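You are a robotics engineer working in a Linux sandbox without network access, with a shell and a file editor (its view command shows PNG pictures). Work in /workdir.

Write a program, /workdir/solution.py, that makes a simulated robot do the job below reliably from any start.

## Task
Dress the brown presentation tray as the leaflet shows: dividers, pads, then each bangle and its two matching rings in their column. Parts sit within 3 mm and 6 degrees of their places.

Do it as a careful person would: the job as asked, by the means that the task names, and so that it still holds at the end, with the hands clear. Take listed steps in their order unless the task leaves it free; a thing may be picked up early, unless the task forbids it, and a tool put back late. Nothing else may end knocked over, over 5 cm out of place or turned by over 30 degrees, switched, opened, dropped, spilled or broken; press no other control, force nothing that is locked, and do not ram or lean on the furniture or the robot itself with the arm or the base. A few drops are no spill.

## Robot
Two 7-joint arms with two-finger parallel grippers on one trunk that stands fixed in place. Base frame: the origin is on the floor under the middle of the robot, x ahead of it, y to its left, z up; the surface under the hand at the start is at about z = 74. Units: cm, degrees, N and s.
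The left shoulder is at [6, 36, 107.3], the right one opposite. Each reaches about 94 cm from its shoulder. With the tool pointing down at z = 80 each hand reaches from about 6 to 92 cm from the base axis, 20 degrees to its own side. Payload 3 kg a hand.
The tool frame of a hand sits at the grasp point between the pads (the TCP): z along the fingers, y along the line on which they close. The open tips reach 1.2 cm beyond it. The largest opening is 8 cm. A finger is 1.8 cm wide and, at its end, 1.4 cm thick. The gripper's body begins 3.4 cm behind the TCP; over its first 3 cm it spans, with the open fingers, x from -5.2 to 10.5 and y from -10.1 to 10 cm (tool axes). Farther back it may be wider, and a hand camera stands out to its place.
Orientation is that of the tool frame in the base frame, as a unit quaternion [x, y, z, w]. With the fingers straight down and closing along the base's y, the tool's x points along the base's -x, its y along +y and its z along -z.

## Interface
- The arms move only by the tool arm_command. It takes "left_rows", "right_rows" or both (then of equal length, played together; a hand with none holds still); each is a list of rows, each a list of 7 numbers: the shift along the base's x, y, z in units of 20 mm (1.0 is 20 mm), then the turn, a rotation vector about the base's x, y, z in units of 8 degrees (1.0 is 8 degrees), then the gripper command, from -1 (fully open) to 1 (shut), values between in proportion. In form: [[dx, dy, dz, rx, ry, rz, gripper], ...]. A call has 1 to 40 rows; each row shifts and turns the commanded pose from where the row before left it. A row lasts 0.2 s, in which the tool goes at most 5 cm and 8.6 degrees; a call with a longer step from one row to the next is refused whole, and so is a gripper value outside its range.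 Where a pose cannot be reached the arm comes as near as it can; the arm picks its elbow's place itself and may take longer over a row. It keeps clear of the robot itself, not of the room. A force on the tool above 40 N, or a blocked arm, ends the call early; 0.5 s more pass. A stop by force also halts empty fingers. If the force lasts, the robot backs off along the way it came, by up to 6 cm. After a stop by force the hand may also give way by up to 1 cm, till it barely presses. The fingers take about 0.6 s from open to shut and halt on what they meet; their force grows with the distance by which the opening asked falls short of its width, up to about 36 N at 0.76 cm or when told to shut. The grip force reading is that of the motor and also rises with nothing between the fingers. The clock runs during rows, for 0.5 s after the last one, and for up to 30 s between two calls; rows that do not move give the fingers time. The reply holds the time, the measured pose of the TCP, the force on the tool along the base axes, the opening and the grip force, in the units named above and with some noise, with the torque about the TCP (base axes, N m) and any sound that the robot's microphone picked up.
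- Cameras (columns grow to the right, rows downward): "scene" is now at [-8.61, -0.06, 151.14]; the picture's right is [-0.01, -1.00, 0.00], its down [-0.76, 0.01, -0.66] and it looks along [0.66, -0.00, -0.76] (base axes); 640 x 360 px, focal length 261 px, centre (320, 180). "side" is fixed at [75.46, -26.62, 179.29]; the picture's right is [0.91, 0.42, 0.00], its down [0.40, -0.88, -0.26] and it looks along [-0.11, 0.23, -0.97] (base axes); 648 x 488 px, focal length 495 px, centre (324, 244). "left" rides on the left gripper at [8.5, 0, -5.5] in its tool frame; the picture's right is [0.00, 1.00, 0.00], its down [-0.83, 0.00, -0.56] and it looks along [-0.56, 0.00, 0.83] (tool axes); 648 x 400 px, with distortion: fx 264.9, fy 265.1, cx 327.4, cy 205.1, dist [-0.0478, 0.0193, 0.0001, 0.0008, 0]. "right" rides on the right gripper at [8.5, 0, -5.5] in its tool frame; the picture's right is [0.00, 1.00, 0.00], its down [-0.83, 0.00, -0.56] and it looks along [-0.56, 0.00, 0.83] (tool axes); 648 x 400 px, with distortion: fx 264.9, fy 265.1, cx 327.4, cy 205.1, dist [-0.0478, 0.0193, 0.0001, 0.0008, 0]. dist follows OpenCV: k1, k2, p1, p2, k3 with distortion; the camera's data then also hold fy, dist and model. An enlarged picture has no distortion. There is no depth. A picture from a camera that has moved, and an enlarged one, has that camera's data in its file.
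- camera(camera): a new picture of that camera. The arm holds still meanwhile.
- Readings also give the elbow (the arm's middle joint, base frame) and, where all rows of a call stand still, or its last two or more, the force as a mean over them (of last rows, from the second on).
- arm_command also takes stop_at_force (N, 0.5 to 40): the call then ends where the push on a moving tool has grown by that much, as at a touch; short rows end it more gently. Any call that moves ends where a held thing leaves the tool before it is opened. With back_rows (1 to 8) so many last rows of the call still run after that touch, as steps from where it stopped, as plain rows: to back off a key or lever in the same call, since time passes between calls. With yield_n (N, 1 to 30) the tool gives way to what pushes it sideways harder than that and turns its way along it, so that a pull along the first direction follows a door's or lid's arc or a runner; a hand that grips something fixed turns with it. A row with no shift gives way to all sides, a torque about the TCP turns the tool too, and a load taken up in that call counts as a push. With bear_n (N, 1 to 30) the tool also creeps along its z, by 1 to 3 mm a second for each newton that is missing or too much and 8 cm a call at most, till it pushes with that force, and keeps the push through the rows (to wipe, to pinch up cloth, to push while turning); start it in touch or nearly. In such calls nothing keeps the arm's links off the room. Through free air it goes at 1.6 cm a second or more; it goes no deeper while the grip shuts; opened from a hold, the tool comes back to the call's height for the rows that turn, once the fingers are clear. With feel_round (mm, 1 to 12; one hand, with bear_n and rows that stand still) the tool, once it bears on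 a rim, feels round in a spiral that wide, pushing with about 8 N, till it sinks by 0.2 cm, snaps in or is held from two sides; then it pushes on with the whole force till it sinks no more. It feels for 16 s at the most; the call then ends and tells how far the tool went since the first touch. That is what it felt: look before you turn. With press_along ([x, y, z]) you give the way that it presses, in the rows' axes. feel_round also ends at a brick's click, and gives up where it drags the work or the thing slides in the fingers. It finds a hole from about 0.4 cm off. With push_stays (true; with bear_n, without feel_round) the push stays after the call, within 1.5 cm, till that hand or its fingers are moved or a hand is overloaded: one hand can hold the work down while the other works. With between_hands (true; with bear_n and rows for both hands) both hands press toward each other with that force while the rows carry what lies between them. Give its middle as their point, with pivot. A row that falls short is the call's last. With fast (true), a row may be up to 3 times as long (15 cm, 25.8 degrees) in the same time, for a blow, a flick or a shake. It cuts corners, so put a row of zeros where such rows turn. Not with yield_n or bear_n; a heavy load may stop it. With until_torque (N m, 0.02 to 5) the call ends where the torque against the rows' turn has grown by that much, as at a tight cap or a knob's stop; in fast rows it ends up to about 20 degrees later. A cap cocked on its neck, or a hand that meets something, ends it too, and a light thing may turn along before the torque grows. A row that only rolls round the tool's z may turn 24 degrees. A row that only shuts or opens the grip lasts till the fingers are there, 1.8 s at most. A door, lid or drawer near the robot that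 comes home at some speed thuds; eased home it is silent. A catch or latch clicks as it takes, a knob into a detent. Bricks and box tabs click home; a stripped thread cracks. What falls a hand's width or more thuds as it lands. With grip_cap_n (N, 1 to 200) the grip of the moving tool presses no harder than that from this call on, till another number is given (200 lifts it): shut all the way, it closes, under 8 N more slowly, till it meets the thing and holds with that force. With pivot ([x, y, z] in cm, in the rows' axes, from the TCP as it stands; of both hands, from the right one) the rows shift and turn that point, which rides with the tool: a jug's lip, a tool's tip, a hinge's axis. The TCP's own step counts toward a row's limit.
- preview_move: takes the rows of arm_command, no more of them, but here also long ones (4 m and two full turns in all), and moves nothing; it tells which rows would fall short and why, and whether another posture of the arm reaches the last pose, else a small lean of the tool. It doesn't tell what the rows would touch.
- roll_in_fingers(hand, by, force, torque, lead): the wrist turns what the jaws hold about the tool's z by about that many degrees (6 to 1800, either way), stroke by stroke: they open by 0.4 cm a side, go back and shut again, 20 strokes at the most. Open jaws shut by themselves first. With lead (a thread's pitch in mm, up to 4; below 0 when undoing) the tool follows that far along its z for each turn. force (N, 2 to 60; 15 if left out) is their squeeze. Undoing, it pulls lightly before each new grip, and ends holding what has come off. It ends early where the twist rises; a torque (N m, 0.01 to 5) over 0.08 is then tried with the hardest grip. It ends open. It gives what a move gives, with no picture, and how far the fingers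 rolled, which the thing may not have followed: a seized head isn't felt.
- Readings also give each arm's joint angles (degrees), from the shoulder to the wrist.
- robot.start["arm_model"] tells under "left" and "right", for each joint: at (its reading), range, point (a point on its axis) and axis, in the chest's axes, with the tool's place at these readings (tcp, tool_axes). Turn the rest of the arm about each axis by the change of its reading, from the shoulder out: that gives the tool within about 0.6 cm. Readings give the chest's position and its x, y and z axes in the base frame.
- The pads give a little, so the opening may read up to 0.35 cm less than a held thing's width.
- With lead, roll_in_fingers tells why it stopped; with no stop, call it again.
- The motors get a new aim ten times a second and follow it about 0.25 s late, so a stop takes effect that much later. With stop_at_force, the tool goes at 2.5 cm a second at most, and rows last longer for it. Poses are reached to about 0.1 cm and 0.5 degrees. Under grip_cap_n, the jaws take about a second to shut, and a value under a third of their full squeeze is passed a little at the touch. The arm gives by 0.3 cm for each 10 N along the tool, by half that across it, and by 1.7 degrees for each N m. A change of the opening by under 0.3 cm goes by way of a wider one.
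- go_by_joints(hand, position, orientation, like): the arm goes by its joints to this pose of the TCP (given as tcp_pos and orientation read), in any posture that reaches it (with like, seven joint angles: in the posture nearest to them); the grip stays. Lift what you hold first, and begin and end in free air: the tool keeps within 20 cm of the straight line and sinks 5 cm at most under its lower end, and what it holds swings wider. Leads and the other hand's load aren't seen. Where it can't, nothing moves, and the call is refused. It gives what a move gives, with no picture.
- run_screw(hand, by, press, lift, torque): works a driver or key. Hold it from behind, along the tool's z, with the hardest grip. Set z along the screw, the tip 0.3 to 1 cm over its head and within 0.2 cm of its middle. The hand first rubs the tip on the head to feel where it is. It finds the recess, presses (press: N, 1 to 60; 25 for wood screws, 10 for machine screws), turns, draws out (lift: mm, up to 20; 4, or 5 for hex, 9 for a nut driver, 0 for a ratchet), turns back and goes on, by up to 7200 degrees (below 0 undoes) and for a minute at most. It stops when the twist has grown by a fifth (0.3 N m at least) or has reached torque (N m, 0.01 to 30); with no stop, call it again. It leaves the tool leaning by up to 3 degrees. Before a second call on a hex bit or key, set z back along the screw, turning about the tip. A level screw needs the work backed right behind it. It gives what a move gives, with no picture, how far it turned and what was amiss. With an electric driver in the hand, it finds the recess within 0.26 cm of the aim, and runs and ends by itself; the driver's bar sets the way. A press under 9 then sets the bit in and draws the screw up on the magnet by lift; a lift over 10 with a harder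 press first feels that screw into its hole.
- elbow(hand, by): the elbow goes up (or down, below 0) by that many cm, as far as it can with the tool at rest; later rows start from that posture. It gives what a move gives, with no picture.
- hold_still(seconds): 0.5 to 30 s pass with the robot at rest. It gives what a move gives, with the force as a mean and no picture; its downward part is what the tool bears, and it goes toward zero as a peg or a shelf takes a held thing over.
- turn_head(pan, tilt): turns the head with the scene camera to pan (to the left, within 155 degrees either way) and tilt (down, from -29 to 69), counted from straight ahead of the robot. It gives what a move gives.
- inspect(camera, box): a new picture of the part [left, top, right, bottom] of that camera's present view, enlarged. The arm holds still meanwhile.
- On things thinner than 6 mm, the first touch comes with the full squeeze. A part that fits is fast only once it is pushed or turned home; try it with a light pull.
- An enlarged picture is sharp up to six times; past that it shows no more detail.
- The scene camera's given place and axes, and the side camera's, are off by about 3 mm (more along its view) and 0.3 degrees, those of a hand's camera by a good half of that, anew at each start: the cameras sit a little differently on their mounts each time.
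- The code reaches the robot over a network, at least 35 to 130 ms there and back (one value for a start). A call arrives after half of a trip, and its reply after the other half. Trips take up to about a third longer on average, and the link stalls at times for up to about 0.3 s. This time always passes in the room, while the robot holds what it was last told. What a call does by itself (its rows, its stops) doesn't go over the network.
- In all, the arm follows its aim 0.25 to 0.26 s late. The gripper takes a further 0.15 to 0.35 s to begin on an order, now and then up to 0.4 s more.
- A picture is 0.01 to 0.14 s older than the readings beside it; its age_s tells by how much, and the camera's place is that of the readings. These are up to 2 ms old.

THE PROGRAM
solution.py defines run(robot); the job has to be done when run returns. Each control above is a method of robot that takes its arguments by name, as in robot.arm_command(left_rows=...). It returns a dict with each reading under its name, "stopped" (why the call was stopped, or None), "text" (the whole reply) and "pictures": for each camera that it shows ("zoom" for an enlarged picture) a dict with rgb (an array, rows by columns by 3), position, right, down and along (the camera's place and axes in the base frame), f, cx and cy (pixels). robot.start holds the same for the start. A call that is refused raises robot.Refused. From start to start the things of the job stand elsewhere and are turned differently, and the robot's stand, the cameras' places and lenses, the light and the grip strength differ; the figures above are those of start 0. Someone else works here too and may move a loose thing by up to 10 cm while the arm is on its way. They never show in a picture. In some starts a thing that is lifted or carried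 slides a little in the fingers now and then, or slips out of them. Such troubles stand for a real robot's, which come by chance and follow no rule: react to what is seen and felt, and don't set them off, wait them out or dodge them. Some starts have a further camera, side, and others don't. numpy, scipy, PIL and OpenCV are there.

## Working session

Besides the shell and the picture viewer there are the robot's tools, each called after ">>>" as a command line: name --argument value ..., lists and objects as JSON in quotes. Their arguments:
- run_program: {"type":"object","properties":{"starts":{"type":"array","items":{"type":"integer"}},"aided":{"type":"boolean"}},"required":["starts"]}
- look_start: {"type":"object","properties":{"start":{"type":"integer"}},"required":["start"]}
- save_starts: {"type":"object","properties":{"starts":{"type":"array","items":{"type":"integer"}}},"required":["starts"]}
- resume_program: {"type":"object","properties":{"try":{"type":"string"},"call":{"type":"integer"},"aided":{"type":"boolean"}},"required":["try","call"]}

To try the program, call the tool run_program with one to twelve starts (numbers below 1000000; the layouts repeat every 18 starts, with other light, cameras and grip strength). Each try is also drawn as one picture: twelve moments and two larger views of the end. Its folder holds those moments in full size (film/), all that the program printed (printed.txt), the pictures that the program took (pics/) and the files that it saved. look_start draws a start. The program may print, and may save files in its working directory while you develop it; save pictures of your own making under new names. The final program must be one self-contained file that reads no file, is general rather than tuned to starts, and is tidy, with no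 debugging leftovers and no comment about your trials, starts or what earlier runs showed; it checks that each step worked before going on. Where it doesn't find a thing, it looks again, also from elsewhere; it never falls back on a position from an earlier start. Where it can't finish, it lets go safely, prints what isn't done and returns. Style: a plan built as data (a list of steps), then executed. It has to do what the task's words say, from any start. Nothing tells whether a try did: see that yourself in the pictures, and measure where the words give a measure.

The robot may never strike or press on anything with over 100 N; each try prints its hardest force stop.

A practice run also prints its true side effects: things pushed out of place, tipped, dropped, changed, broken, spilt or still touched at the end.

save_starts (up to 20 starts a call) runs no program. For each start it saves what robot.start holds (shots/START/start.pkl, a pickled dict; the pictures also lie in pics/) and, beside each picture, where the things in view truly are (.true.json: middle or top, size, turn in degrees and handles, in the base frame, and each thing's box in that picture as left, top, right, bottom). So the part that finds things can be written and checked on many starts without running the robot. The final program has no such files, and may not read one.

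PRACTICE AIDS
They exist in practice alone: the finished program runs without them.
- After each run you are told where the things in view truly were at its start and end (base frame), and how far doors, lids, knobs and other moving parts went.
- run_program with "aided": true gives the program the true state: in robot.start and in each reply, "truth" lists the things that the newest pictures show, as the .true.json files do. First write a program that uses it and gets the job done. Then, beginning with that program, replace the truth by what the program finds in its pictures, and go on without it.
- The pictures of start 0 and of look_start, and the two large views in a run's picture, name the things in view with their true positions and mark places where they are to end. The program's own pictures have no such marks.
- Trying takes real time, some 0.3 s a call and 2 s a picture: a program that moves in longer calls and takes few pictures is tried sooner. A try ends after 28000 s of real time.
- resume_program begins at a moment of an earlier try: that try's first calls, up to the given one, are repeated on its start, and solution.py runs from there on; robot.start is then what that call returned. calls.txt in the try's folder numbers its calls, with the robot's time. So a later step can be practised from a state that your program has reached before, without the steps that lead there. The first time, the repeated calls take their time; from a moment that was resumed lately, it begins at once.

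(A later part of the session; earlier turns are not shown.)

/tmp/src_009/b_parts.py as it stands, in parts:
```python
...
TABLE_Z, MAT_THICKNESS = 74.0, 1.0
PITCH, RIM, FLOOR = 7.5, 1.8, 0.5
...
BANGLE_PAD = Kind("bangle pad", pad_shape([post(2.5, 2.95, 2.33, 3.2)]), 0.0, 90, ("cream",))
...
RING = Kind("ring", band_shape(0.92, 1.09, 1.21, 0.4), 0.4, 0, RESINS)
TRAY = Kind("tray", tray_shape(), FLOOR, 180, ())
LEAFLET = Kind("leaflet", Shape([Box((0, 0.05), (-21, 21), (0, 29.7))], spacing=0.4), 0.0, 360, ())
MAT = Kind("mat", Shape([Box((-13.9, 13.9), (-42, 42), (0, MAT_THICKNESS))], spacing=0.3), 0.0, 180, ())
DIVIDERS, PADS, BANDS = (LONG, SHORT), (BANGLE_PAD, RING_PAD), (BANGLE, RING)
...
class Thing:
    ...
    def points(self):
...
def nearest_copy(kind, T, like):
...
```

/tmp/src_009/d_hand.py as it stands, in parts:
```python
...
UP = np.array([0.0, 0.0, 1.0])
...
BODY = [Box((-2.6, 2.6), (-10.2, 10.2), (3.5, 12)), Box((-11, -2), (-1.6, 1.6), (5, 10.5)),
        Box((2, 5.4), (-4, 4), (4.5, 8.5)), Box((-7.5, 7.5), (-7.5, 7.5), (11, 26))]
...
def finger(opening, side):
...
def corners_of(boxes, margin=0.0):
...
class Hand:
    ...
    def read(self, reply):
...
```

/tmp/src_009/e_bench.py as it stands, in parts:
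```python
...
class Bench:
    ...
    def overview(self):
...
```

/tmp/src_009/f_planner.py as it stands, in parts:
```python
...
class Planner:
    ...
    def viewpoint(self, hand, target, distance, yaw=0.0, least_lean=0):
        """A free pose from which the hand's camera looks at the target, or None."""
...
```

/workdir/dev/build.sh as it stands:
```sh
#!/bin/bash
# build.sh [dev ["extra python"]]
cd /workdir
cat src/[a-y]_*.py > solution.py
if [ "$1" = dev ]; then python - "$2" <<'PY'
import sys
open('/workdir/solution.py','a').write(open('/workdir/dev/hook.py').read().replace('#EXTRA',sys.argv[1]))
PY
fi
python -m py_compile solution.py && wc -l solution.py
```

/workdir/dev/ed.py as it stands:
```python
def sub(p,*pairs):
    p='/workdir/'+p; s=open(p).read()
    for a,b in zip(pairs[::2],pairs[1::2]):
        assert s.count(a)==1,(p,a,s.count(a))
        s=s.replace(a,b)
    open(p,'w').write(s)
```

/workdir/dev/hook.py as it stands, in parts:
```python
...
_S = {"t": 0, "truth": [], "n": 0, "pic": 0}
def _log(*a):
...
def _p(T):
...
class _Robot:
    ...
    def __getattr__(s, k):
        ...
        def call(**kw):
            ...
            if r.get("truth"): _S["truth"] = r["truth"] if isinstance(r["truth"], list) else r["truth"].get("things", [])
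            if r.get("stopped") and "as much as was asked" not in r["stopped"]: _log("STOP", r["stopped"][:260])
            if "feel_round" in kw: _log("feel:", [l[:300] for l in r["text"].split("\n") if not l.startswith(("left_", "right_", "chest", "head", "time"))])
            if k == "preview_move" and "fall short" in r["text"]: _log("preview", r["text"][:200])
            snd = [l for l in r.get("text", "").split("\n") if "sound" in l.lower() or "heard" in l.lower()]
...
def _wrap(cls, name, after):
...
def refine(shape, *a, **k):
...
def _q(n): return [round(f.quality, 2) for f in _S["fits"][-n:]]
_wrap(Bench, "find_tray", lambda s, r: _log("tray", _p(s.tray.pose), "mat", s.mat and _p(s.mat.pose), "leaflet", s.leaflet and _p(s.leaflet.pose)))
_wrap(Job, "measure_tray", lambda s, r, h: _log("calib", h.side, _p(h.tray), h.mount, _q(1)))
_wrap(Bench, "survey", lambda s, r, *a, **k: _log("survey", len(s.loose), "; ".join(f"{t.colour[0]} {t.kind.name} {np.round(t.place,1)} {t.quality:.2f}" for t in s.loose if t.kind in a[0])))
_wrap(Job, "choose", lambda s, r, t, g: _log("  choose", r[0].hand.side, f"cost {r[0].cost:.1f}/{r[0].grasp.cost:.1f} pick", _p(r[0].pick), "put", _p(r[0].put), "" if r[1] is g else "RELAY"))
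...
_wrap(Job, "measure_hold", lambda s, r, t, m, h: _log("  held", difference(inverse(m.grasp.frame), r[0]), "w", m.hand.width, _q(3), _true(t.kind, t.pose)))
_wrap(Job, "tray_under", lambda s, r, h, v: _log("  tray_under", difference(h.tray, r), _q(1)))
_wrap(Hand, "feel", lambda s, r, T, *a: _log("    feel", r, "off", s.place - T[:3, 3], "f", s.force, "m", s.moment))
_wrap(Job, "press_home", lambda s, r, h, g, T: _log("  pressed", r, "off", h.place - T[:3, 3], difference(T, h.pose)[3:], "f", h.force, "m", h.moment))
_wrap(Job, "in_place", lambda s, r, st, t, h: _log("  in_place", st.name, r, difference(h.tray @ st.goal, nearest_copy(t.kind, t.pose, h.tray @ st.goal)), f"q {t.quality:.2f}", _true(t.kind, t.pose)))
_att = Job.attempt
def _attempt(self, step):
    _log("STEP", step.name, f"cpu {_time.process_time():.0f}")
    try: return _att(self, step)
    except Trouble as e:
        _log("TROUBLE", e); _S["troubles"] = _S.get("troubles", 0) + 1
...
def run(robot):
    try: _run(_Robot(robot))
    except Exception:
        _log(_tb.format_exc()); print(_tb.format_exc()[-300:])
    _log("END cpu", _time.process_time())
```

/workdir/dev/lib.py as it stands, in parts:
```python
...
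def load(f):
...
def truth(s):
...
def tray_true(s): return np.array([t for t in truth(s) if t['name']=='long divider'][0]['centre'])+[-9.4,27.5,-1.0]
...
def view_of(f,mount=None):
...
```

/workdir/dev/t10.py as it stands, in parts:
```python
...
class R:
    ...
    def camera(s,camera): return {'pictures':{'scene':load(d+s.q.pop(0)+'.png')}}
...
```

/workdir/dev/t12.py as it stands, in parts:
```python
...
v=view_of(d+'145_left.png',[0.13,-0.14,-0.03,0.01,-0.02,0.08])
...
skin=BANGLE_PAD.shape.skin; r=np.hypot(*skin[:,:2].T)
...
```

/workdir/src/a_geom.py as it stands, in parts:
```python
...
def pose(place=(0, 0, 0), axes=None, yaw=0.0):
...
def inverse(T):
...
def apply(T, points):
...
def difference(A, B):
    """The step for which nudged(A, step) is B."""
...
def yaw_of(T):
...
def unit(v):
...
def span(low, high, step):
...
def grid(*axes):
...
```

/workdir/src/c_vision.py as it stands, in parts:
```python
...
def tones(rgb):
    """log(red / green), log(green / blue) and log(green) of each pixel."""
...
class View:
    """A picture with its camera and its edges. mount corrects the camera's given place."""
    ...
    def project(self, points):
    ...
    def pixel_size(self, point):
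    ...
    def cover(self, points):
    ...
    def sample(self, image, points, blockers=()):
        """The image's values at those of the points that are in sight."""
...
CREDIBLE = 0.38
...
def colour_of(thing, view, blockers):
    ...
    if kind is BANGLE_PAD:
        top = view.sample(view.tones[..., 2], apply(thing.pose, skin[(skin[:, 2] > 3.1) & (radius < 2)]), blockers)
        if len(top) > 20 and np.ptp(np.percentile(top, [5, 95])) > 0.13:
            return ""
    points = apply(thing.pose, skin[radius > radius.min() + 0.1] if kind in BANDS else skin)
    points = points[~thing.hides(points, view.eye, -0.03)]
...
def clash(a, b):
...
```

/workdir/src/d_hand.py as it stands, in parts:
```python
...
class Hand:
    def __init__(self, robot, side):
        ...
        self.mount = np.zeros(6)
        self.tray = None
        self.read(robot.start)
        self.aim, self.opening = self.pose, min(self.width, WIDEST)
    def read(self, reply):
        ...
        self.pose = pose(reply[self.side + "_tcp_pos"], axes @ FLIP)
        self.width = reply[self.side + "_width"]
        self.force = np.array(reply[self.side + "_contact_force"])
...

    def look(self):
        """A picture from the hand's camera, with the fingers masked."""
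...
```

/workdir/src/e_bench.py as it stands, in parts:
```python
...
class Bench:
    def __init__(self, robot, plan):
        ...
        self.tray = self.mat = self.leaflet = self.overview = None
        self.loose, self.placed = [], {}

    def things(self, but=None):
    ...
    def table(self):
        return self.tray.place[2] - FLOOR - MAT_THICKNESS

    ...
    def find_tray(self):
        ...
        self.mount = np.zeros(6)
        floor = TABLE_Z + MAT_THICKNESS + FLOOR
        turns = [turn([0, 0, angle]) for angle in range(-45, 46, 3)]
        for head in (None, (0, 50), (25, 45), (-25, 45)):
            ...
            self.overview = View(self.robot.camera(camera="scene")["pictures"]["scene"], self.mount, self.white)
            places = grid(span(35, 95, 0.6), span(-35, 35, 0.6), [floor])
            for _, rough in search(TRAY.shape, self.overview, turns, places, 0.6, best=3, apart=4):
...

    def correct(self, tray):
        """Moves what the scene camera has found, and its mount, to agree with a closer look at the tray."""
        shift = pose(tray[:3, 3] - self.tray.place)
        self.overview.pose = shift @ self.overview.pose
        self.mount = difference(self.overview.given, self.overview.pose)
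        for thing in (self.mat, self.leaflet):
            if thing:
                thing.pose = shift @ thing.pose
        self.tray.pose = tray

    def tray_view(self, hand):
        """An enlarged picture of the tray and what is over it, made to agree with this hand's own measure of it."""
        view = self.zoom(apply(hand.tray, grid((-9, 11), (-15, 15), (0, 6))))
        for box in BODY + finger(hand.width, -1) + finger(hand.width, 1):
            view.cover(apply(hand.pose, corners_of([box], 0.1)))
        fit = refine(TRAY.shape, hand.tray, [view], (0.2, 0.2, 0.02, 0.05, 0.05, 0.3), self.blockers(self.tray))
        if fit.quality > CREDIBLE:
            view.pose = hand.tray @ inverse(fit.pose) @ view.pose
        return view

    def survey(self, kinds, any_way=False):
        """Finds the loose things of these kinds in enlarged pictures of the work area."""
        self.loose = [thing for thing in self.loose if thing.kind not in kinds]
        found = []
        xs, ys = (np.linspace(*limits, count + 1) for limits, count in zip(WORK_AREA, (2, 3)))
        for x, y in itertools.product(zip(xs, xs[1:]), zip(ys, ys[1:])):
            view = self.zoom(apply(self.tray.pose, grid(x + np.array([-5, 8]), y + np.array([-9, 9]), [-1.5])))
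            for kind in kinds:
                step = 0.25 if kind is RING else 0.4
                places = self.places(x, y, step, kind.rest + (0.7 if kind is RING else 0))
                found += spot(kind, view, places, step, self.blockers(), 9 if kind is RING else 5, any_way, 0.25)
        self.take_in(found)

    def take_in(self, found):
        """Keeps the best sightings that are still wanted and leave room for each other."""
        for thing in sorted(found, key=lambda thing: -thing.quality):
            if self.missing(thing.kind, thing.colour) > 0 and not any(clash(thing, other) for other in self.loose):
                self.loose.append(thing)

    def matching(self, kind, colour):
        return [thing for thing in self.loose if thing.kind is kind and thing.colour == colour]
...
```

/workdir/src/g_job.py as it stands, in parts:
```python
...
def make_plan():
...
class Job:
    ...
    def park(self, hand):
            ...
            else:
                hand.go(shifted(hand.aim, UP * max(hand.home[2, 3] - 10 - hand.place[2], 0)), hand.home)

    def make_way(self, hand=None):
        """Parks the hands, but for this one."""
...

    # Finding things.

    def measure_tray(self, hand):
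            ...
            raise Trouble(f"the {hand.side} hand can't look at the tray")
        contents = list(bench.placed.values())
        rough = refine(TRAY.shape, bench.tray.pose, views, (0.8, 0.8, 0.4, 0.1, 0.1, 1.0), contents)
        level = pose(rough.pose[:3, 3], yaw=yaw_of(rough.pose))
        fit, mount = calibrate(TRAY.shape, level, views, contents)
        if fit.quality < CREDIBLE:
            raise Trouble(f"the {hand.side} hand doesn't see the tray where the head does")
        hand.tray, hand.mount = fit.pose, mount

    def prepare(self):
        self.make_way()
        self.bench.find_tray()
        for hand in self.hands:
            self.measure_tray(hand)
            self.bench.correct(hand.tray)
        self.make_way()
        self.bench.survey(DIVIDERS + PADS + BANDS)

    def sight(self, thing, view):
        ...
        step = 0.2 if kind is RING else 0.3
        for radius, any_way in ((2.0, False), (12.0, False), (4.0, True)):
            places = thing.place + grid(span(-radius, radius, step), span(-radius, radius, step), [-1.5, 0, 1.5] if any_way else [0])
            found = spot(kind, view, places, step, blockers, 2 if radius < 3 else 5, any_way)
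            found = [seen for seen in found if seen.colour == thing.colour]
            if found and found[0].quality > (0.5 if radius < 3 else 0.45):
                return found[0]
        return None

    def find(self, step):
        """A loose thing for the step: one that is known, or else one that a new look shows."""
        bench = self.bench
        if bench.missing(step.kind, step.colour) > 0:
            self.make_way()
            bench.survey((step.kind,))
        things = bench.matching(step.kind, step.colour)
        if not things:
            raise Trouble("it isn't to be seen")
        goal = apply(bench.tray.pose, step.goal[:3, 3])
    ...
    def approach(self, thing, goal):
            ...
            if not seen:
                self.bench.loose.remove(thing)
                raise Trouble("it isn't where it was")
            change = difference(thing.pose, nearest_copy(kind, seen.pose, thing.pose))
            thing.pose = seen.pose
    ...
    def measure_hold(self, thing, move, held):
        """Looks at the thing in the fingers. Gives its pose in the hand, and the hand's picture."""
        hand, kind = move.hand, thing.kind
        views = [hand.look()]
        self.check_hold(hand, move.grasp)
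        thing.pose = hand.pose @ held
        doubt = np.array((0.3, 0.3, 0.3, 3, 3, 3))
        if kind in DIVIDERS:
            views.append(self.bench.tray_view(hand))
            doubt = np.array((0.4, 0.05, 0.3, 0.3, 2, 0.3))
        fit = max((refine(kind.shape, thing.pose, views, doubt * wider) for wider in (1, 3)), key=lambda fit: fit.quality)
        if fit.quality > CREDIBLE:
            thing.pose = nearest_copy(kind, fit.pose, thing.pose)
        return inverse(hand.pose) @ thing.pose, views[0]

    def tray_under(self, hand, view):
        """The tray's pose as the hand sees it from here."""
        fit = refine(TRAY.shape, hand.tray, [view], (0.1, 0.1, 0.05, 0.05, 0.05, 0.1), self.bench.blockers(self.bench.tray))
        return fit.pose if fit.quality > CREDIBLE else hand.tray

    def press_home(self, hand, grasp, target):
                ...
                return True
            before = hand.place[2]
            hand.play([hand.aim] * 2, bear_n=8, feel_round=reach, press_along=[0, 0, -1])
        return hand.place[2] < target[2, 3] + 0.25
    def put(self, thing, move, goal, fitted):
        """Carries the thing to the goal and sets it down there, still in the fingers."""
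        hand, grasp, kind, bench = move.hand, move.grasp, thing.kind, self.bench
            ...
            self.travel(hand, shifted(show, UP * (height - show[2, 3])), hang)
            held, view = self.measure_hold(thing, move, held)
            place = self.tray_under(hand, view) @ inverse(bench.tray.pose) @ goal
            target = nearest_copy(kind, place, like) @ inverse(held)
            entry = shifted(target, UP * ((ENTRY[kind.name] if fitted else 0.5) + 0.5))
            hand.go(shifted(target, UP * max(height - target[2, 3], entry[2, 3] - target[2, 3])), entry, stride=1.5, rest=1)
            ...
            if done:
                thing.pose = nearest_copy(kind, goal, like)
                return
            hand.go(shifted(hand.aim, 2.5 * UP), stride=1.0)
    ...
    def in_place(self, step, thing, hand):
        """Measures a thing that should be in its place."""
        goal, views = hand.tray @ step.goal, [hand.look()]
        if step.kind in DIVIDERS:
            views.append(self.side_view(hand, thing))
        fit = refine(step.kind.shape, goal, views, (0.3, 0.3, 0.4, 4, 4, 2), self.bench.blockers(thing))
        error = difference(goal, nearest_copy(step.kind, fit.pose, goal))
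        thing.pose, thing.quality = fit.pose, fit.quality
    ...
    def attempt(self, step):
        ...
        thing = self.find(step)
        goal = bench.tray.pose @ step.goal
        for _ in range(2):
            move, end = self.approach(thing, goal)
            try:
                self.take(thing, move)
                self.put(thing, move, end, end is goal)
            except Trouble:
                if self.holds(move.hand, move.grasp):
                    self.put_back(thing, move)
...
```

View /workdir/dev/m1.png

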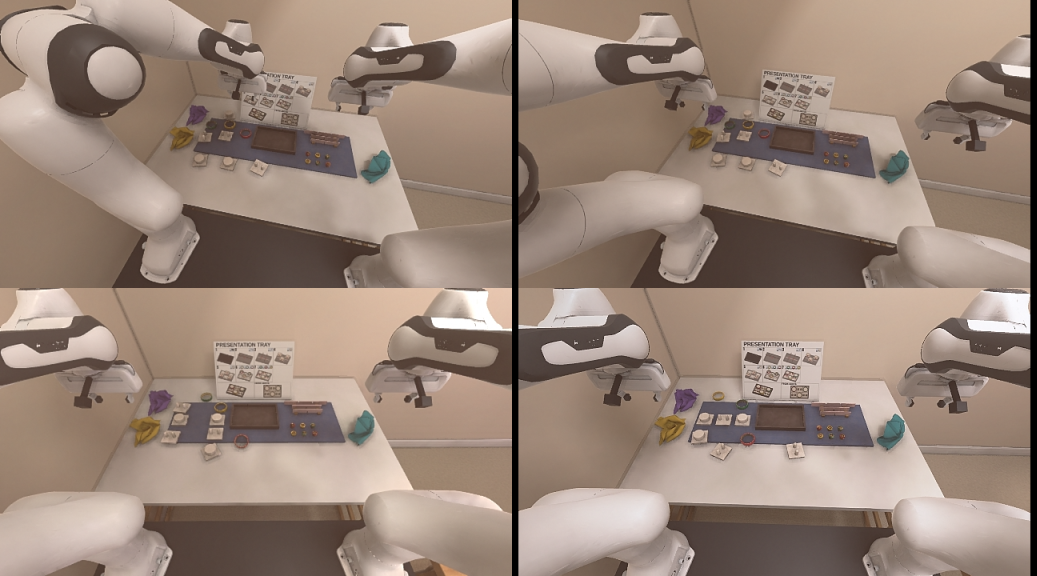

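```bash
cd /workdir/dev; python - <<'E'
from ed import sub
sub('src/c_vision.py',
'''        top = view.sample(view.tones[..., 2], apply(thing.pose, skin[(skin[:, 2] > 3.1) & (radius < 2)]), blockers)
        if len(top) > 20 and np.ptp(np.percentile(top, [5, 95])) > 0.13:
            return ""
''','''        top = view.sample(view.tensor, apply(thing.pose, skin[(skin[:, 2] > 3.1) & (radius < 1.9)]), blockers)
        if len(top) > 20 and np.percentile(top[:, 0] + top[:, 2], 90) > max(2 * view.faint, (0.45 * view.pixel_size(thing.place)) ** 2):
            return ""
''')
s=open('/workdir/src/e_bench.py').read()
a=s.index('    def correct(self'); b=s.index('    def take_in(self')
s=s[:a]+'''    def correct(self, tray):
        """Moves what the scene camera has found, and its mount, to agree with a closer look at the tray."""
        shift = pose(tray[:3, 3] - self.tray.place)
        self.overview.pose = shift @ self.overview.pose
        self.mount = difference(self.overview.given, self.overview.pose)
        for thing in self.things(self.tray):
            thing.pose = shift @ thing.pose
        self.tray.pose, self.floor = tray, tray[2, 3]

    def follow_tray(self, views):
        """Measures the tray anew, since it slides on the mat; what is in it goes along."""
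        level = pose([*self.tray.place[:2], self.floor], yaw=yaw_of(self.tray.pose))
        for wider in (1, 3):
            doubt = (0.25 * wider, 0.25 * wider, 0.1, 0.1, 0.1, 0.6 * wider)
            fit = refine(TRAY.shape, level, views, doubt, self.blockers(self.tray))
            if fit.quality > 0.55 and fit.seen > 0.15:
                motion = fit.pose @ inverse(self.tray.pose)
                for thing in (self.tray, *self.placed.values()):
                    thing.pose = motion @ thing.pose
                return

    def tray_view(self, hand):
        """An enlarged picture of the tray and what is over it, made to agree with the last measure of the tray."""
        view = self.zoom(apply(self.tray.pose, grid((-9, 11), (-15, 15), (0, 6))))
        for box in BODY + finger(hand.width, -1) + finger(hand.width, 1):
            view.cover(apply(hand.pose, corners_of([box], 0.1)))
        fit = refine(TRAY.shape, self.tray.pose, [view], (0.2, 0.2, 0.02, 0.05, 0.05, 0.3), self.blockers(self.tray))
        if fit.quality > CREDIBLE:
            view.pose = self.tray.pose @ inverse(fit.pose) @ view.pose
        return view

    def survey(self, kinds, look, near, any_way=False):
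        """Goes over the work area, from near on, till no thing of these kinds is missing.

        look gives a picture of some points, or None.
        """
        found = []
        xs, ys = (np.linspace(*limits, count + 1) for limits, count in zip(WORK_AREA, (2, 3)))
        tiles = list(itertools.product(zip(xs, xs[1:]), zip(ys, ys[1:])))
        tiles.sort(key=lambda tile: np.linalg.norm(apply(self.tray.pose, [*np.mean(tile, 1), 0]) - near))
        for x, y in tiles:
            wanted = [kind for kind in kinds if any(self.missing(kind, colour) > 0 for colour in kind.colours)]
            view = wanted and look(apply(self.tray.pose, grid(x + np.array([-5, 8]), y + np.array([-9, 9]), [-1.5])))
            for kind in wanted if view else ():
                step = 0.25 if kind is RING else 0.4
                places = self.places(x, y, step, kind.rest + (0.7 if kind is RING or any_way else 0))
                found += spot(kind, view, places, step, self.blockers(), 9 if kind is RING else 5, any_way, 0.25 + any_way)
            self.take_in([thing for thing in found if thing.quality > 0.55])
        self.take_in([thing for thing in found if not any(clash(thing, mirage) for mirage in self.mirages)])

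'''+s[b:]
open('/workdir/src/e_bench.py','w').write(s)
sub('src/e_bench.py',
'''        self.loose, self.placed = [], {}
''','''        self.floor = TABLE_Z + MAT_THICKNESS + FLOOR
        self.loose, self.placed = [], {}
        self.mirages = []               # sightings that a closer look didn't bear out
''',
'''        floor = TABLE_Z + MAT_THICKNESS + FLOOR
        turns''','''        turns''','0.6), [floor])','0.6), [self.floor])',
'return self.tray.place[2] - FLOOR - MAT_THICKNESS','return self.floor - FLOOR - MAT_THICKNESS')
sub('src/d_hand.py','''        self.tray = None
''','',
'''        self.width = reply''','''        self.elbow = np.array(reply[self.side + "_elbow"])
        self.width = reply''',
'''    def look(self):''','''    def raise_elbow(self):
        """Undoes the elbow's drift to one side, where it would block the head's view."""
        sideways = unit(np.cross(UP, self.place - self.shoulder))
        if abs((self.elbow - self.shoulder) @ sideways) > 8:
            self.read(self.robot.elbow(hand=self.side, by=20))
            self.aim = self.pose

    def look(self):''')
sub('src/g_job.py',
'''hand.place[2], 0)), hand.home)
''','''hand.place[2], 0)), hand.home)
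            hand.raise_elbow()
''',
'''    # Finding things.
''','''    def sweep_view(self, points):
        """A picture of these points from the hand on their side, or None."""
        middle = points.mean(0)
        for hand in sorted(self.hands, key=lambda hand: abs(hand.shoulder[1] - middle[1])):
            H = self.planner.viewpoint(hand, middle, 27)
            if H is not None:
                self.travel(hand, H)
                return hand.look()
        return None

    # Finding things.
''',
'''        contents = list(bench.placed.values())
        rough = refine(TRAY.shape, bench.tray.pose, views, (0.8, 0.8, 0.4, 0.1, 0.1, 1.0), contents)
        level = pose(rough.pose[:3, 3], yaw=yaw_of(rough.pose))
        fit, mount = calibrate(TRAY.shape, level, views, contents)
''','''        rough = refine(TRAY.shape, bench.tray.pose, views, (0.8, 0.8, 0.4, 0.1, 0.1, 1.0))
        fit, hand.mount = calibrate(TRAY.shape, pose(rough.pose[:3, 3], yaw=yaw_of(rough.pose)), views)
''',
'''        hand.tray, hand.mount = fit.pose, mount
''','''        bench.correct(fit.pose)
''',
'''        self.make_way()
        self.bench.find_tray()
        for hand in self.hands:
            self.measure_tray(hand)
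            self.bench.correct(hand.tray)
        self.make_way()
        self.bench.survey(DIVIDERS + PADS + BANDS)
''','''        bench = self.bench
        self.make_way()
        bench.find_tray()
        bench.survey(DIVIDERS + PADS + BANDS, bench.zoom, bench.tray.place)
        for hand in self.hands:
            self.measure_tray(hand)
''',
'''        for radius, any_way in ((2.0, False), (12.0, False), (4.0, True)):
            places = thing.place + grid(span(-radius, radius, step), span(-radius, radius, step), [-1.5, 0, 1.5] if any_way else [0])
            found = spot(kind, view, places, step, blockers, 2 if radius < 3 else 5, any_way)
            found = [seen for seen in found if seen.colour == thing.colour]
            if found and found[0].quality > (0.5 if radius < 3 else 0.45):
                return found[0]
        return None
''','''        close = thing.place + grid(span(-2, 2, step), span(-2, 2, step), [0])
        around = bench.places_near(thing.place, 12, step, kind.rest + 0.3)
        heaped = np.vstack([bench.places_near(thing.place, 7, 1.5 * step, kind.rest + lift) for lift in (0.7, 2.2)])
        for places, count, any_way in ((close, 2, False), (around, 5, False), (heaped, 6, True)):
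            for seen in spot(kind, view, places, step * (1 + 0.5 * any_way), blockers, count, any_way):
                if seen.colour == thing.colour and seen.quality > 0.42:
                    return seen
        return None
''',
'''        if bench.missing(step.kind, step.colour) > 0:
            self.make_way()
            bench.survey((step.kind,))
        things = bench.matching(step.kind, step.colour)
''','''        for look, any_way in ((bench.zoom, False), (self.sweep_view, False), (self.sweep_view, True)):
            if not bench.matching(step.kind, step.colour):
                if look == bench.zoom:
                    self.make_way()
                clues = [thing.place for thing in bench.loose + bench.mirages if thing.kind is step.kind]
                bench.survey((step.kind,), look, clues[-1] if clues else bench.tray.place, any_way)
        things = bench.matching(step.kind, step.colour)
''',
'''                self.bench.loose.remove(thing)
''','''                self.bench.loose.remove(thing)
                self.bench.mirages.append(thing)
''',
'''        """Looks at the thing in the fingers. Gives its pose in the hand, and the hand's picture."""''',
'''        """Looks at the tray and at the thing in the fingers. Gives the thing's pose in the hand."""''',
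'''        thing.pose = hand.pose @ held
        doubt''','''        thing.pose = hand.pose @ held
        self.bench.follow_tray(views)
        doubt''',
'''        return inverse(hand.pose) @ thing.pose, views[0]

    def tray_under(self, hand, view):
        """The tray's pose as the hand sees it from here."""
        fit = refine(TRAY.shape, hand.tray, [view], (0.1, 0.1, 0.05, 0.05, 0.05, 0.1), self.bench.blockers(self.bench.tray))
        return fit.pose if fit.quality > CREDIBLE else hand.tray
''','''        return inverse(hand.pose) @ thing.pose
''',
'''            before = hand.place[2]
''','',
'''        """Carries the thing to the goal and sets it down there, still in the fingers."""''',
'''        """Carries the thing to the goal (in the tray's axes) and sets it down there, still in the fingers."""''',
'''            held, view = self.measure_hold(thing, move, held)
            place = self.tray_under(hand, view) @ inverse(bench.tray.pose) @ goal
            target = nearest_copy(kind, place, like) @ inverse(held)
''','''            held = self.measure_hold(thing, move, held)
            target = nearest_copy(kind, bench.tray.pose @ goal, like) @ inverse(held)
''',
'''                thing.pose = nearest_copy(kind, goal, like)
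''','''                thing.pose = hand.pose @ held
''',
'''        goal, views = hand.tray @ step.goal, [hand.look()]
        if step.kind in DIVIDERS:
            views.append(self.side_view(hand, thing))
        fit = refine(step.kind.shape, goal, views, (0.3, 0.3, 0.4, 4, 4, 2), self.bench.blockers(thing))
''','''        views = [hand.look()]
        if step.kind in DIVIDERS:
            views.append(self.side_view(hand, thing))
        self.bench.follow_tray(views)
        goal = self.bench.tray.pose @ step.goal
        doubt = (0.3, 0.3, 0.4, 0.5 if step.kind in DIVIDERS else 4, 4, 2)
        fit = refine(step.kind.shape, goal, views, doubt, self.bench.blockers(thing))
''',
'''        goal = bench.tray.pose @ step.goal
        for _ in range(2):
            move, end = self.approach(thing, goal)
''','''        for _ in range(2):
            goal = bench.tray.pose @ step.goal
            move, end = self.approach(thing, goal)
''',
'self.put(thing, move, end, end is goal)','self.put(thing, move, inverse(bench.tray.pose) @ end, end is goal)')
sub('dev/hook.py','_p(h.tray), h.mount, _q(1))','_p(s.bench.tray.pose), h.mount)',
'''_wrap(Job, "tray_under", lambda s, r, h, v: _log("  tray_under", difference(h.tray, r), _q(1)))''',
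'''_wrap(Bench, "follow_tray", lambda s, r, v: _log("    tray", _p(s.tray.pose), _q(1), round(_S["fits"][-1].seen, 2)))
_wrap(Hand, "raise_elbow", lambda s, r: _log("    parked", s.side, s.elbow))''',
'difference(h.tray @ st.goal, nearest_copy(t.kind, t.pose, h.tray @ st.goal))','difference(s.bench.tray.pose @ st.goal, nearest_copy(t.kind, t.pose, s.bench.tray.pose @ st.goal))',
'''if r.get("stopped") and "as much as was asked" not in r["stopped"]:''','''if r.get("stopped") and "as much as was asked" not in r["stopped"] and "sank and bears" not in r["stopped"]:''',
'''[l[:300] for l in r["text"].split("\\n") if not l.startswith(("left_", "right_", "chest", "head", "time"))]''','''[l[-32:] for l in r["text"].split("\\n") if "first touch" in l], "sank" in (r["stopped"] or "")''',
'''f"{t.colour[0]} {t.kind.name} {np.round(t.place,1)} {t.quality:.2f}"''','''f"{t.colour[0]}{t.kind.name[0]} {t.place[0]:.0f},{t.place[1]:.0f} {t.quality:.2f}"''')
E
cat > t14.py <<'E'
from lib import *
import sys
# offline survey of the zoom pictures of a run (tiles in the old order)
for run,s in (('010_start0',0),('010_start2',2),('010_start3',3)):
    d=f'/workdir/runs/{run}/pics/'
    class R: start={'pictures':{'scene':load(d+'000_scene.png')}}
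    b=Bench(R(),make_plan()); ov=view_of(d+'000_scene.png')
    zs=[view_of(f) for f in sorted(glob.glob(d+'*_zoom.png'))[:7]]
    b.tray=Thing(TRAY,refine(TRAY.shape,pose(tray_true(s)*[1,1,0]+[0,0,75.5]),[zs[0]],(0.4,0.4,0.02,0.05,0.05,1.5)).pose); b.find_furniture(view_of(sorted(glob.glob(d+'*_scene.png'))[1]))
    def look(p): return min(zs[1:],key=lambda v:np.linalg.norm(v.project(p.mean(0))-[320,180]))
    t=time.process_time(); b.survey(DIVIDERS+PADS+BANDS,look,b.tray.place)
    print(len(b.loose),round(time.process_time()-t),"; ".join(f"{t.colour[0]}{t.kind.name[0]} {t.place[0]:.0f},{t.place[1]:.0f} {t.quality:.2f}" for t in b.loose))
    for t in truth(s):
        if 'pad' in t['name']:
            P=pose(np.array(t['centre'])-[0,0,1.6 if 'bangle' in t['name'] else 2.0]); v=look(P[None,:3,3]); skin=BANGLE_PAD.shape.skin; r=np.hypot(*skin[:,:2].T)
            top=v.sample(v.tensor,apply(P,skin[(skin[:,2]>3.1)&(r<1.9)])); print('  ',t['name'],np.sqrt(np.percentile(top[:,0]+top[:,2],90)).round(3),np.sqrt(2*v.faint).round(3),round(.45*v.pixel_size(P[:3,3]),3))
E
python t14.py; python t12.py | head -2
```

```text
18 15 yb 74,18 0.74; cb 65,19 0.65; cb 47,20 0.67; cr 56,19 0.62; rb 51,6 0.58; ps 74,-27 0.77; ps 71,-27 0.75; yr 56,-18 0.62; yr 61,-23 0.57; cb 65,38 0.76; gb 84,27 0.63; cr 75,39 0.59; cr 54,40 0.60; pl 77,-27 0.52; rr 61,-18 0.50; rr 56,-28 0.48; gr 56,-23 0.45; gr 61,-29 0.42
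   bangle pad 0.019 0.017 0.047
   ring pad 0.061 0.017 0.049
   bangle pad 0.019 0.017 0.052
   ring pad 0.088 0.024 0.043
   bangle pad 0.017 0.024 0.041
   ring pad 0.113 0.017 0.049
16 17 rb 64,22 0.71; cr 43,10 0.66; ps 66,-23 0.74; ps 69,-23 0.70; yr 51,-14 0.73; yr 56,-19 0.69; yb 70,34 0.76; gb 67,45 0.71; cr 60,33 0.69; cb 80,37 0.59; cr 57,45 0.57; gr 51,-19 0.50; rr 51,-24 0.49; rr 56,-14 0.48; pl 72,-23 0.47; gr 51,-42 0.31
   bangle pad 0.01 0.017 0.055
   ring pad 0.096 0.017 0.061
   bangle pad 0.021 0.021 0.049
   ring pad 0.086 0.021 0.043
   bangle pad 0.235 0.017 0.06
   ring pad 0.08 0.017 0.058
18 19 gb 77,20 0.72; cb 65,19 0.64; cr 48,-7 0.72; rb 53,15 0.68; ps 74,-28 0.76; ps 71,-28 0.75; yr 56,-19 0.59; yr 61,-24 0.59; cb 65,37 0.73; cr 65,28 0.70; yb 85,35 0.68; cr 47,26 0.73; cb 54,37 0.67; pl 77,-28 0.54; rr 61,-19 0.52; gr 61,-29 0.48; gr 56,-24 0.48; rr 56,-29 0.47
   bangle pad 0.025 0.017 0.05
   ring pad 0.098 0.017 0.048
   bangle pad 0.019 0.017 0.054
   ring pad 0.138 0.027 0.041
   bangle pad 0.021 0.027 0.041
   ring pad 0.158 0.017 0.048
0.5618086677672316 0.9538461538461539 [ 0.01  0.03  0.09  0.18  0.08 -0.29]
colour cream
```

```bash
cd /workdir/dev; python - <<'E'
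from ed import sub
sub('dev/hook.py',
'''    _log("STEP", step.name, f"cpu {_time.process_time():.0f}")
''','''    _log("STEP", step.name, f"cpu {_time.process_time():.0f}")
    _pk.dump(_dump(self), open(f"state_{_S['n']}.pkl", "wb"))
''',
'''_att = Job.attempt
''','''_KINDS = {k.name: k for k in (*DIVIDERS, *PADS, *BANDS, TRAY, MAT, LEAFLET)}
def _enc(v):
    if isinstance(v, Thing): return ("THING", v.kind.name, v.pose, v.colour, v.quality)
    if isinstance(v, list): return [_enc(x) for x in v]
    if isinstance(v, dict): return {k: _enc(x) for k, x in v.items() if k not in ("robot", "overview", "plan")}
    return v
def _dec(v):
    if isinstance(v, tuple) and len(v) and isinstance(v[0], str) and v[0] == "THING": return Thing(_KINDS[v[1]], *v[2:])
    if isinstance(v, list): return [_dec(x) for x in v]
    if isinstance(v, dict): return {k: _dec(x) for k, x in v.items()}
    return v
def _dump(job): return {"bench": _enc(vars(job.bench)), "hands": [_enc(vars(h)) for h in job.hands], "n": _S["n"]}
def _resume(code):
    import base64
    st = _pk.loads(base64.b64decode(code)); _S["n"] = st["n"]
    init = Job.__init__
    def _init(self, robot, plan):
        dummy = {"rgb": np.full((40, 40, 3), 128, np.uint8)}
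        robot.start = dict(robot.start, pictures={"left": dummy, "right": dummy, "scene": dummy})
        init(self, robot, plan)
        vars(self.bench).update(_dec(st["bench"]))
        for h, v in zip(self.hands, st["hands"]): vars(h).update(_dec(v))
        self.bench.overview = View(robot.camera(camera="scene")["pictures"]["scene"], self.bench.mount, self.bench.white)
    Job.__init__ = _init; Job.prepare = lambda self: None
_att = Job.attempt
''')
E
cat > resume.sh <<'E'
#!/bin/bash
# resume.sh RUN CALL ["extra python"]
/workdir/dev/build.sh dev "_resume('$(base64 -w0 /workdir/runs/$1/state_$2.pkl)')
$3"
E
chmod +x resume.sh
cat > lg.sh <<'E'
#!/bin/bash
# lg.sh RUNDIR [grep pattern]
grep -v '^  \|^Trace\|^$' /workdir/runs/$1/log.txt | grep -E "${2:-.}" | sed 's/  */ /g; s/\[ /[/g; s/ \]/]/g; s/0\./\./g' | cut -c1-${W:-230}
E
chmod +x lg.sh; ./build.sh dev 'DEV["troubles"]=3'
```

```text
1461 solution.py
```

>>> run_program --starts '[0,2,3,5]' --aided true

```text
start 0: the program ran to its end; ended at 91 s after 50 calls; force stops 0; side effects: none; picture: runs/011_start0/film.png
truly, at the start (base frame, cm): long divider middle [76.9, -27.5, 76.5], turned -90.0 degrees; short divider middle [70.5, -27.5, 76.5], turned -90.0 degrees; short divider middle [73.7, -27.5, 76.5], turned -90.0 degrees; bangle pad middle [46.3, 19.7, 75.6], turned -151.0 degrees; red resin bangle middle [51.2, 6.0, 75.7], turned 93.0 degrees; ring pad middle [54.1, 39.3, 77.0], turned -95.0 degrees; yellow resin ring middle [60.5, -23.5, 76.4], turned -90.0 degrees; yellow resin ring middle [55.5, -18.5, 76.4], turned -90.0 degrees; bangle pad middle [65.0, 18.7, 76.6], turned -90.0 degrees; green resin bangle middle [84.0, 27.2, 74.8], turned -154.0 degrees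; ring pad middle [74.3, 38.7, 77.0], turned 79.0 degrees; red resin ring middle [55.5, -28.5, 76.4], turned -90.0 degrees; red resin ring middle [60.5, -18.5, 76.4], turned -90.0 degrees; bangle pad middle [65.0, 37.5, 76.6], turned -90.0 degrees; yellow resin bangle middle [74.0, 17.9, 75.8], turned 69.0 degrees; ring pad middle [56.0, 18.7, 77.0], turned -90.0 degrees
truly, at the end (base frame, cm): long divider middle [68.6, 0.0, 77.4], turned -90.0 degrees; short divider middle [70.5, -27.5, 76.5], turned -90.0 degrees; short divider middle [73.7, -27.5, 76.5], turned -90.0 degrees; bangle pad middle [46.3, 19.7, 75.6], turned -151.0 degrees; red resin bangle middle [51.2, 6.0, 75.7], turned 93.0 degrees; ring pad middle [54.1, 39.3, 77.0], turned -95.0 degrees; yellow resin ring middle [60.5, -23.5, 76.4], turned -90.0 degrees; yellow resin ring middle [55.5, -18.5, 76.4], turned -90.0 degrees; bangle pad middle [65.0, 18.7, 76.6], turned -90.0 degrees; green resin bangle middle [84.0, 27.2, 74.8], turned -154.0 degrees; ring pad middle [74.3, 38.7, 77.0], turned 79.0 degrees; red resin ring middle [55.5, -28.5, 76.4], turned -90.0 degrees; red resin ring middle [60.5, -18.5, 76.4], turned -90.0 degrees; bangle pad middle [65.0, 37.5, 76.6], turned -90.0 degrees; yellow resin bangle middle [74.0, 17.9, 75.8], turned 69.0 degrees; ring pad middle [56.0, 18.7, 77.0], turned -90.0 degrees
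                                                      ~~~~~~~~~~^^^^^^^^^^^^^^^^^^^^^^^^^^^^^^
  File "solution.py", line 47, in difference
    return np.r_[D[:3, 3], turn_vector(D[:3, :3])]
                 ~^^^^^^^
IndexError: too many indices for array: array is 1-dimensional, but 2 were indexed

start 2: the program ran to its end; ended at 90 s after 50 calls; force stops 0; side effects: none; picture: runs/011_start2/film.png
truly, at the start (base frame, cm): long divider middle [71.9, -22.5, 76.5], turned -90.0 degrees; short divider middle [65.5, -22.5, 76.5], turned -90.0 degrees; short divider middle [68.7, -22.5, 76.5], turned -90.0 degrees; bangle pad middle [41.1, 41.1, 75.6], turned -165.0 degrees; red resin bangle middle [63.9, 22.2, 75.8], turned -2.0 degrees; ring pad middle [56.5, 44.4, 77.0], turned -169.0 degrees; yellow resin ring middle [55.5, -18.5, 76.4], turned -90.0 degrees; yellow resin ring middle [50.5, -13.5, 76.4], turned -90.0 degrees; bangle pad middle [79.4, 37.0, 75.6], turned 108.0 degrees; green resin bangle middle [67.1, 44.6, 75.8], turned 38.0 degrees; ring pad middle [60.0, 33.1, 77.0], turned -90.0 degrees; red resin ring middle [50.5, -23.5, 76.4], turned -90.0 degrees; red resin ring middle [55.5, -13.5, 76.4], turned -90.0 degrees; bangle pad middle [42.2, 26.1, 75.6], turned 176.0 degrees; yellow resin bangle middle [69.3, 33.5, 75.8], turned -90.0 degrees; ring pad middle [42.4, 10.1, 76.5], turned -108.0 degrees
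truly, at the end (base frame, cm): long divider middle [62.5, 5.0, 76.7], turned -90.0 degrees; short divider middle [65.5, -22.5, 76.5], turned -90.0 degrees; short divider middle [68.7, -22.5, 76.5], turned -90.0 degrees; bangle pad middle [41.1, 41.1, 75.6], turned -165.0 degrees; red resin bangle middle [63.9, 22.2, 75.8], turned -2.0 degrees; ring pad middle [56.5, 44.4, 77.0], turned -169.0 degrees; yellow resin ring middle [55.5, -18.5, 76.4], turned -90.0 degrees; yellow resin ring middle [50.5, -13.5, 76.4], turned -90.0 degrees; bangle pad middle [79.4, 37.0, 75.6], turned 108.0 degrees; green resin bangle middle [67.1, 44.6, 75.8], turned 38.0 degrees; ring pad middle [60.0, 33.1, 77.0], turned -90.0 degrees; red resin ring middle [50.5, -23.5, 76.4], turned -90.0 degrees; red resin ring middle [55.5, -13.5, 76.4], turned -90.0 degrees; bangle pad middle [42.2, 26.1, 75.6], turned 176.0 degrees; yellow resin bangle middle [69.3, 33.5, 75.8], turned -90.0 degrees; ring pad middle [42.4, 10.1, 76.5], turned -108.0 degrees
                                                      ~~~~~~~~~~^^^^^^^^^^^^^^^^^^^^^^^^^^^^^^
  File "solution.py", line 47, in difference
    return np.r_[D[:3, 3], turn_vector(D[:3, :3])]
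                 ~^^^^^^^
IndexError: too many indices for array: array is 1-dimensional, but 2 were indexed

start 3: the program ran to its end; ended at 94 s after 50 calls; force stops 0; side effects: none; picture: runs/011_start3/film.png
truly, at the start (base frame, cm): long divider middle [76.9, -27.5, 76.5], turned -90.0 degrees; short divider middle [70.5, -27.5, 76.5], turned -90.0 degrees; short divider middle [73.7, -27.5, 76.5], turned -90.0 degrees; bangle pad middle [53.6, 37.2, 76.6], turned -170.0 degrees; red resin bangle middle [52.7, 14.8, 75.8], turned 28.0 degrees; ring pad middle [46.5, 26.0, 76.0], turned 156.0 degrees; yellow resin ring middle [60.5, -23.5, 76.4], turned -90.0 degrees; yellow resin ring middle [55.5, -18.5, 76.4], turned -90.0 degrees; bangle pad middle [65.0, 18.7, 76.6], turned -90.0 degrees; green resin bangle middle [76.6, 20.5, 75.8], turned -123.0 degrees; ring pad middle [65.0, 28.1, 77.0], turned -90.0 degrees; red resin ring middle [55.5, -28.5, 76.4], turned -90.0 degrees; red resin ring middle [60.5, -18.5, 76.4], turned -90.0 degrees; bangle pad middle [65.0, 37.5, 76.6], turned -90.0 degrees; yellow resin bangle middle [84.4, 35.1, 74.8], turned -7.0 degrees; ring pad middle [47.3, -6.9, 76.5], turned -169.0 degrees
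truly, at the end (base frame, cm): long divider middle [67.5, 0.0, 76.7], turned -90.0 degrees; short divider middle [70.5, -27.5, 76.5], turned -90.0 degrees; short divider middle [73.7, -27.5, 76.5], turned -90.0 degrees; bangle pad middle [53.6, 37.2, 76.6], turned -170.0 degrees; red resin bangle middle [52.7, 14.8, 75.8], turned 28.0 degrees; ring pad middle [46.5, 26.0, 76.0], turned 156.0 degrees; yellow resin ring middle [60.5, -23.5, 76.4], turned -90.0 degrees; yellow resin ring middle [55.5, -18.5, 76.4], turned -90.0 degrees; bangle pad middle [65.0, 18.7, 76.6], turned -90.0 degrees; green resin bangle middle [76.6, 20.5, 75.8], turned -123.0 degrees; ring pad middle [65.0, 28.1, 77.0], turned -90.0 degrees; red resin ring middle [55.5, -28.5, 76.4], turned -90.0 degrees; red resin ring middle [60.5, -18.5, 76.4], turned -90.0 degrees; bangle pad middle [65.0, 37.5, 76.6], turned -90.0 degrees; yellow resin bangle middle [84.4, 35.1, 74.8], turned -7.0 degrees; ring pad middle [47.3, -6.9, 76.5], turned -169.0 degrees
                                                      ~~~~~~~~~~^^^^^^^^^^^^^^^^^^^^^^^^^^^^^^
  File "solution.py", line 47, in difference
    return np.r_[D[:3, 3], turn_vector(D[:3, :3])]
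                 ~^^^^^^^
IndexError: too many indices for array: array is 1-dimensional, but 2 were indexed

start 5: the program ran to its end; ended at 93 s after 50 calls; force stops 0; side effects: none; picture: runs/011_start5/film.png
truly, at the start (base frame, cm): long divider middle [71.9, -22.5, 76.5], turned -90.0 degrees; short divider middle [65.5, -22.5, 76.5], turned -90.0 degrees; short divider middle [68.7, -22.5, 76.5], turned -90.0 degrees; bangle pad middle [79.5, 35.6, 75.6], turned 114.0 degrees; red resin bangle middle [69.3, 24.5, 75.8], turned -90.0 degrees; ring pad middle [47.8, 12.9, 77.0], turned -54.0 degrees; yellow resin ring middle [55.5, -18.5, 76.4], turned -90.0 degrees; yellow resin ring middle [50.5, -13.5, 76.4], turned -90.0 degrees; bangle pad middle [54.4, 24.5, 76.6], turned 95.0 degrees; green resin bangle middle [48.9, 43.2, 75.8], turned -97.0 degrees; ring pad middle [60.0, 33.1, 77.0], turned -90.0 degrees; red resin ring middle [50.5, -23.5, 76.4], turned -90.0 degrees; red resin ring middle [55.5, -13.5, 76.4], turned -90.0 degrees; bangle pad middle [60.0, 42.5, 76.6], turned -90.0 degrees; yellow resin bangle middle [77.2, 45.7, 75.3], turned -92.0 degrees; ring pad middle [41.8, 30.2, 76.0], turned 163.0 degrees
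truly, at the end (base frame, cm): long divider middle [62.5, 5.0, 76.7], turned -90.0 degrees; short divider middle [65.5, -22.5, 76.5], turned -90.0 degrees; short divider middle [68.7, -22.5, 76.5], turned -90.0 degrees; bangle pad middle [79.5, 35.6, 75.6], turned 114.0 degrees; red resin bangle middle [69.3, 24.5, 75.8], turned -90.0 degrees; ring pad middle [47.8, 12.9, 77.0], turned -54.0 degrees; yellow resin ring middle [55.5, -18.5, 76.4], turned -90.0 degrees; yellow resin ring middle [50.5, -13.5, 76.4], turned -90.0 degrees; bangle pad middle [54.4, 24.5, 76.6], turned 95.0 degrees; green resin bangle middle [48.9, 43.2, 75.8], turned -97.0 degrees; ring pad middle [60.0, 33.1, 77.0], turned -90.0 degrees; red resin ring middle [50.5, -23.5, 76.4], turned -90.0 degrees; red resin ring middle [55.5, -13.5, 76.4], turned -90.0 degrees; bangle pad middle [60.0, 42.5, 76.6], turned -90.0 degrees; yellow resin bangle middle [77.2, 45.7, 75.3], turned -92.0 degrees; ring pad middle [41.8, 30.2, 76.0], turned 163.0 degrees
                                                      ~~~~~~~~~~^^^^^^^^^^^^^^^^^^^^^^^^^^^^^^
  File "solution.py", line 47, in difference
    return np.r_[D[:3, 3], turn_vector(D[:3, :3])]
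                 ~^^^^^^^
IndexError: too many indices for array: array is 1-dimensional, but 2 were indexed
```

```bash
cd /workdir/dev; ./lg.sh 011_start0; tail -22 ../runs/011_start0/log.txt | cut -c1-200 | grep -v '~~\|\^^'
```

```text
[1 3s] parked left [-7.26 37.44 136.72]
[2 5s] parked right [-7.22 -36.77 137.12]
[4 5s] tray [67.41 .15 75.49] yaw -.2 tilt .0 mat [65.32 -.21 73.99] yaw .0 tilt .0 leaflet [83.46 .28 74.26] yaw .1 tilt 26.1
[10 5s] survey 18 yb 74,18 .76; cb 65,19 .64; cb 47,20 .66; cr 56,19 .61; ps 74,-27 .77; ps 71,-28 .74; yr 56,-18 .62; yr 61,-23 .55; cb 65,38 .77; gb 84,27 .64; cr 75,39 .59; cr 54,40 .60; pl 77,-27 .53; rr 61,-18 .51; rr 56,-28 
[22 43s] calib left [67.45 .06 75.54] yaw .2 tilt .0 [.11 .04 -.08 -.2 -.05 -.1]
[24 50s] parked left [-4.99 26.02 136.25]
[36 64s] calib right [67.41 -.04 75.55] yaw -.0 tilt .1 [.02 -.12 -.2 .05 -.06 .02]
[36 64s] STEP long divider cpu 29
[37 64s] choose right cost .5/.0 pick [77.1 -27.61 77.1] yaw 88.9 tilt 1.7 put [67.41 -.05 77.65] yaw 9.0 tilt .1 
[39 71s] sight [76.86 -27.56 75.31] yaw 9.0 tilt 1.2 q .73 moved [-.19 .08 .31] est-true [-.07 -.06 .06]
[41 76s] near [76.87 -27.56 75.29] yaw 89.9 tilt 1.2 [.8, .9] est-true [-.05 -.06 .03]
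[43 80s] feel False off [.1 -.01 .02] f [-.6 -.6 .2] m [-.02 .02 -.01]
[44 82s] took w .23 err [-.01 -.08 . .02 .03 .06] f [-.9 -1. .1]
[46 86s] tray [67.45 -.05 75.54] yaw -.1 tilt .1 [.89] .53
[50 91s] Traceback (most recent call last):
IndexError: too many indices for array: array is 1-dimensional, but 2 were indexed
[50 91s] END cpu 31.81514735
    self.attempt(step)
  File "solution.py", line 1448, in _attempt
    try: return _att(self, step)
  File "solution.py", line 1332, in attempt
    self.put(thing, move, inverse(bench.tray.pose) @ end, end is goal)
  File "solution.py", line 1279, in put
    held = self.measure_hold(thing, move, held)
  File "solution.py", line 1401, in g
    r = f(self, *a, **k); after(self, r, *a, **k); return r
  File "solution.py", line 1414, in <lambda>
    _wrap(Job, "measure_hold", lambda s, r, t, m, h: _log("  held", difference(inverse(m.grasp.frame), r[0]), "w", m.hand.width, _q(3), _true(t.kind, t.pose)))
  File "solution.py", line 47, in difference
    return np.r_[D[:3, 3], turn_vector(D[:3, :3])]
IndexError: too many indices for array: array is 1-dimensional, but 2 were indexed

[50 91s] END cpu 31.81514735
```

```bash
cd /workdir/dev; python - <<'E'
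from ed import sub
sub('dev/hook.py','inverse(m.grasp.frame), r[0])','inverse(m.grasp.frame), r)')
sub('src/g_job.py','''            except Trouble:
                if self.holds''','''            except Exception:
                if self.holds''')
E
sed -i 's#s/0\\./\\./g#s/\\([][ -]\\)0\\./\\1./g#' lg.sh; ./lg.sh 011_start0 near; ./build.sh dev 'DEV["troubles"]=3'
```

```text
[41 76s] near [76.87 -27.56 75.29] yaw 89.9 tilt 1.2 [.8, .9] est-true [-.05 -.06 .03]
1461 solution.py
```

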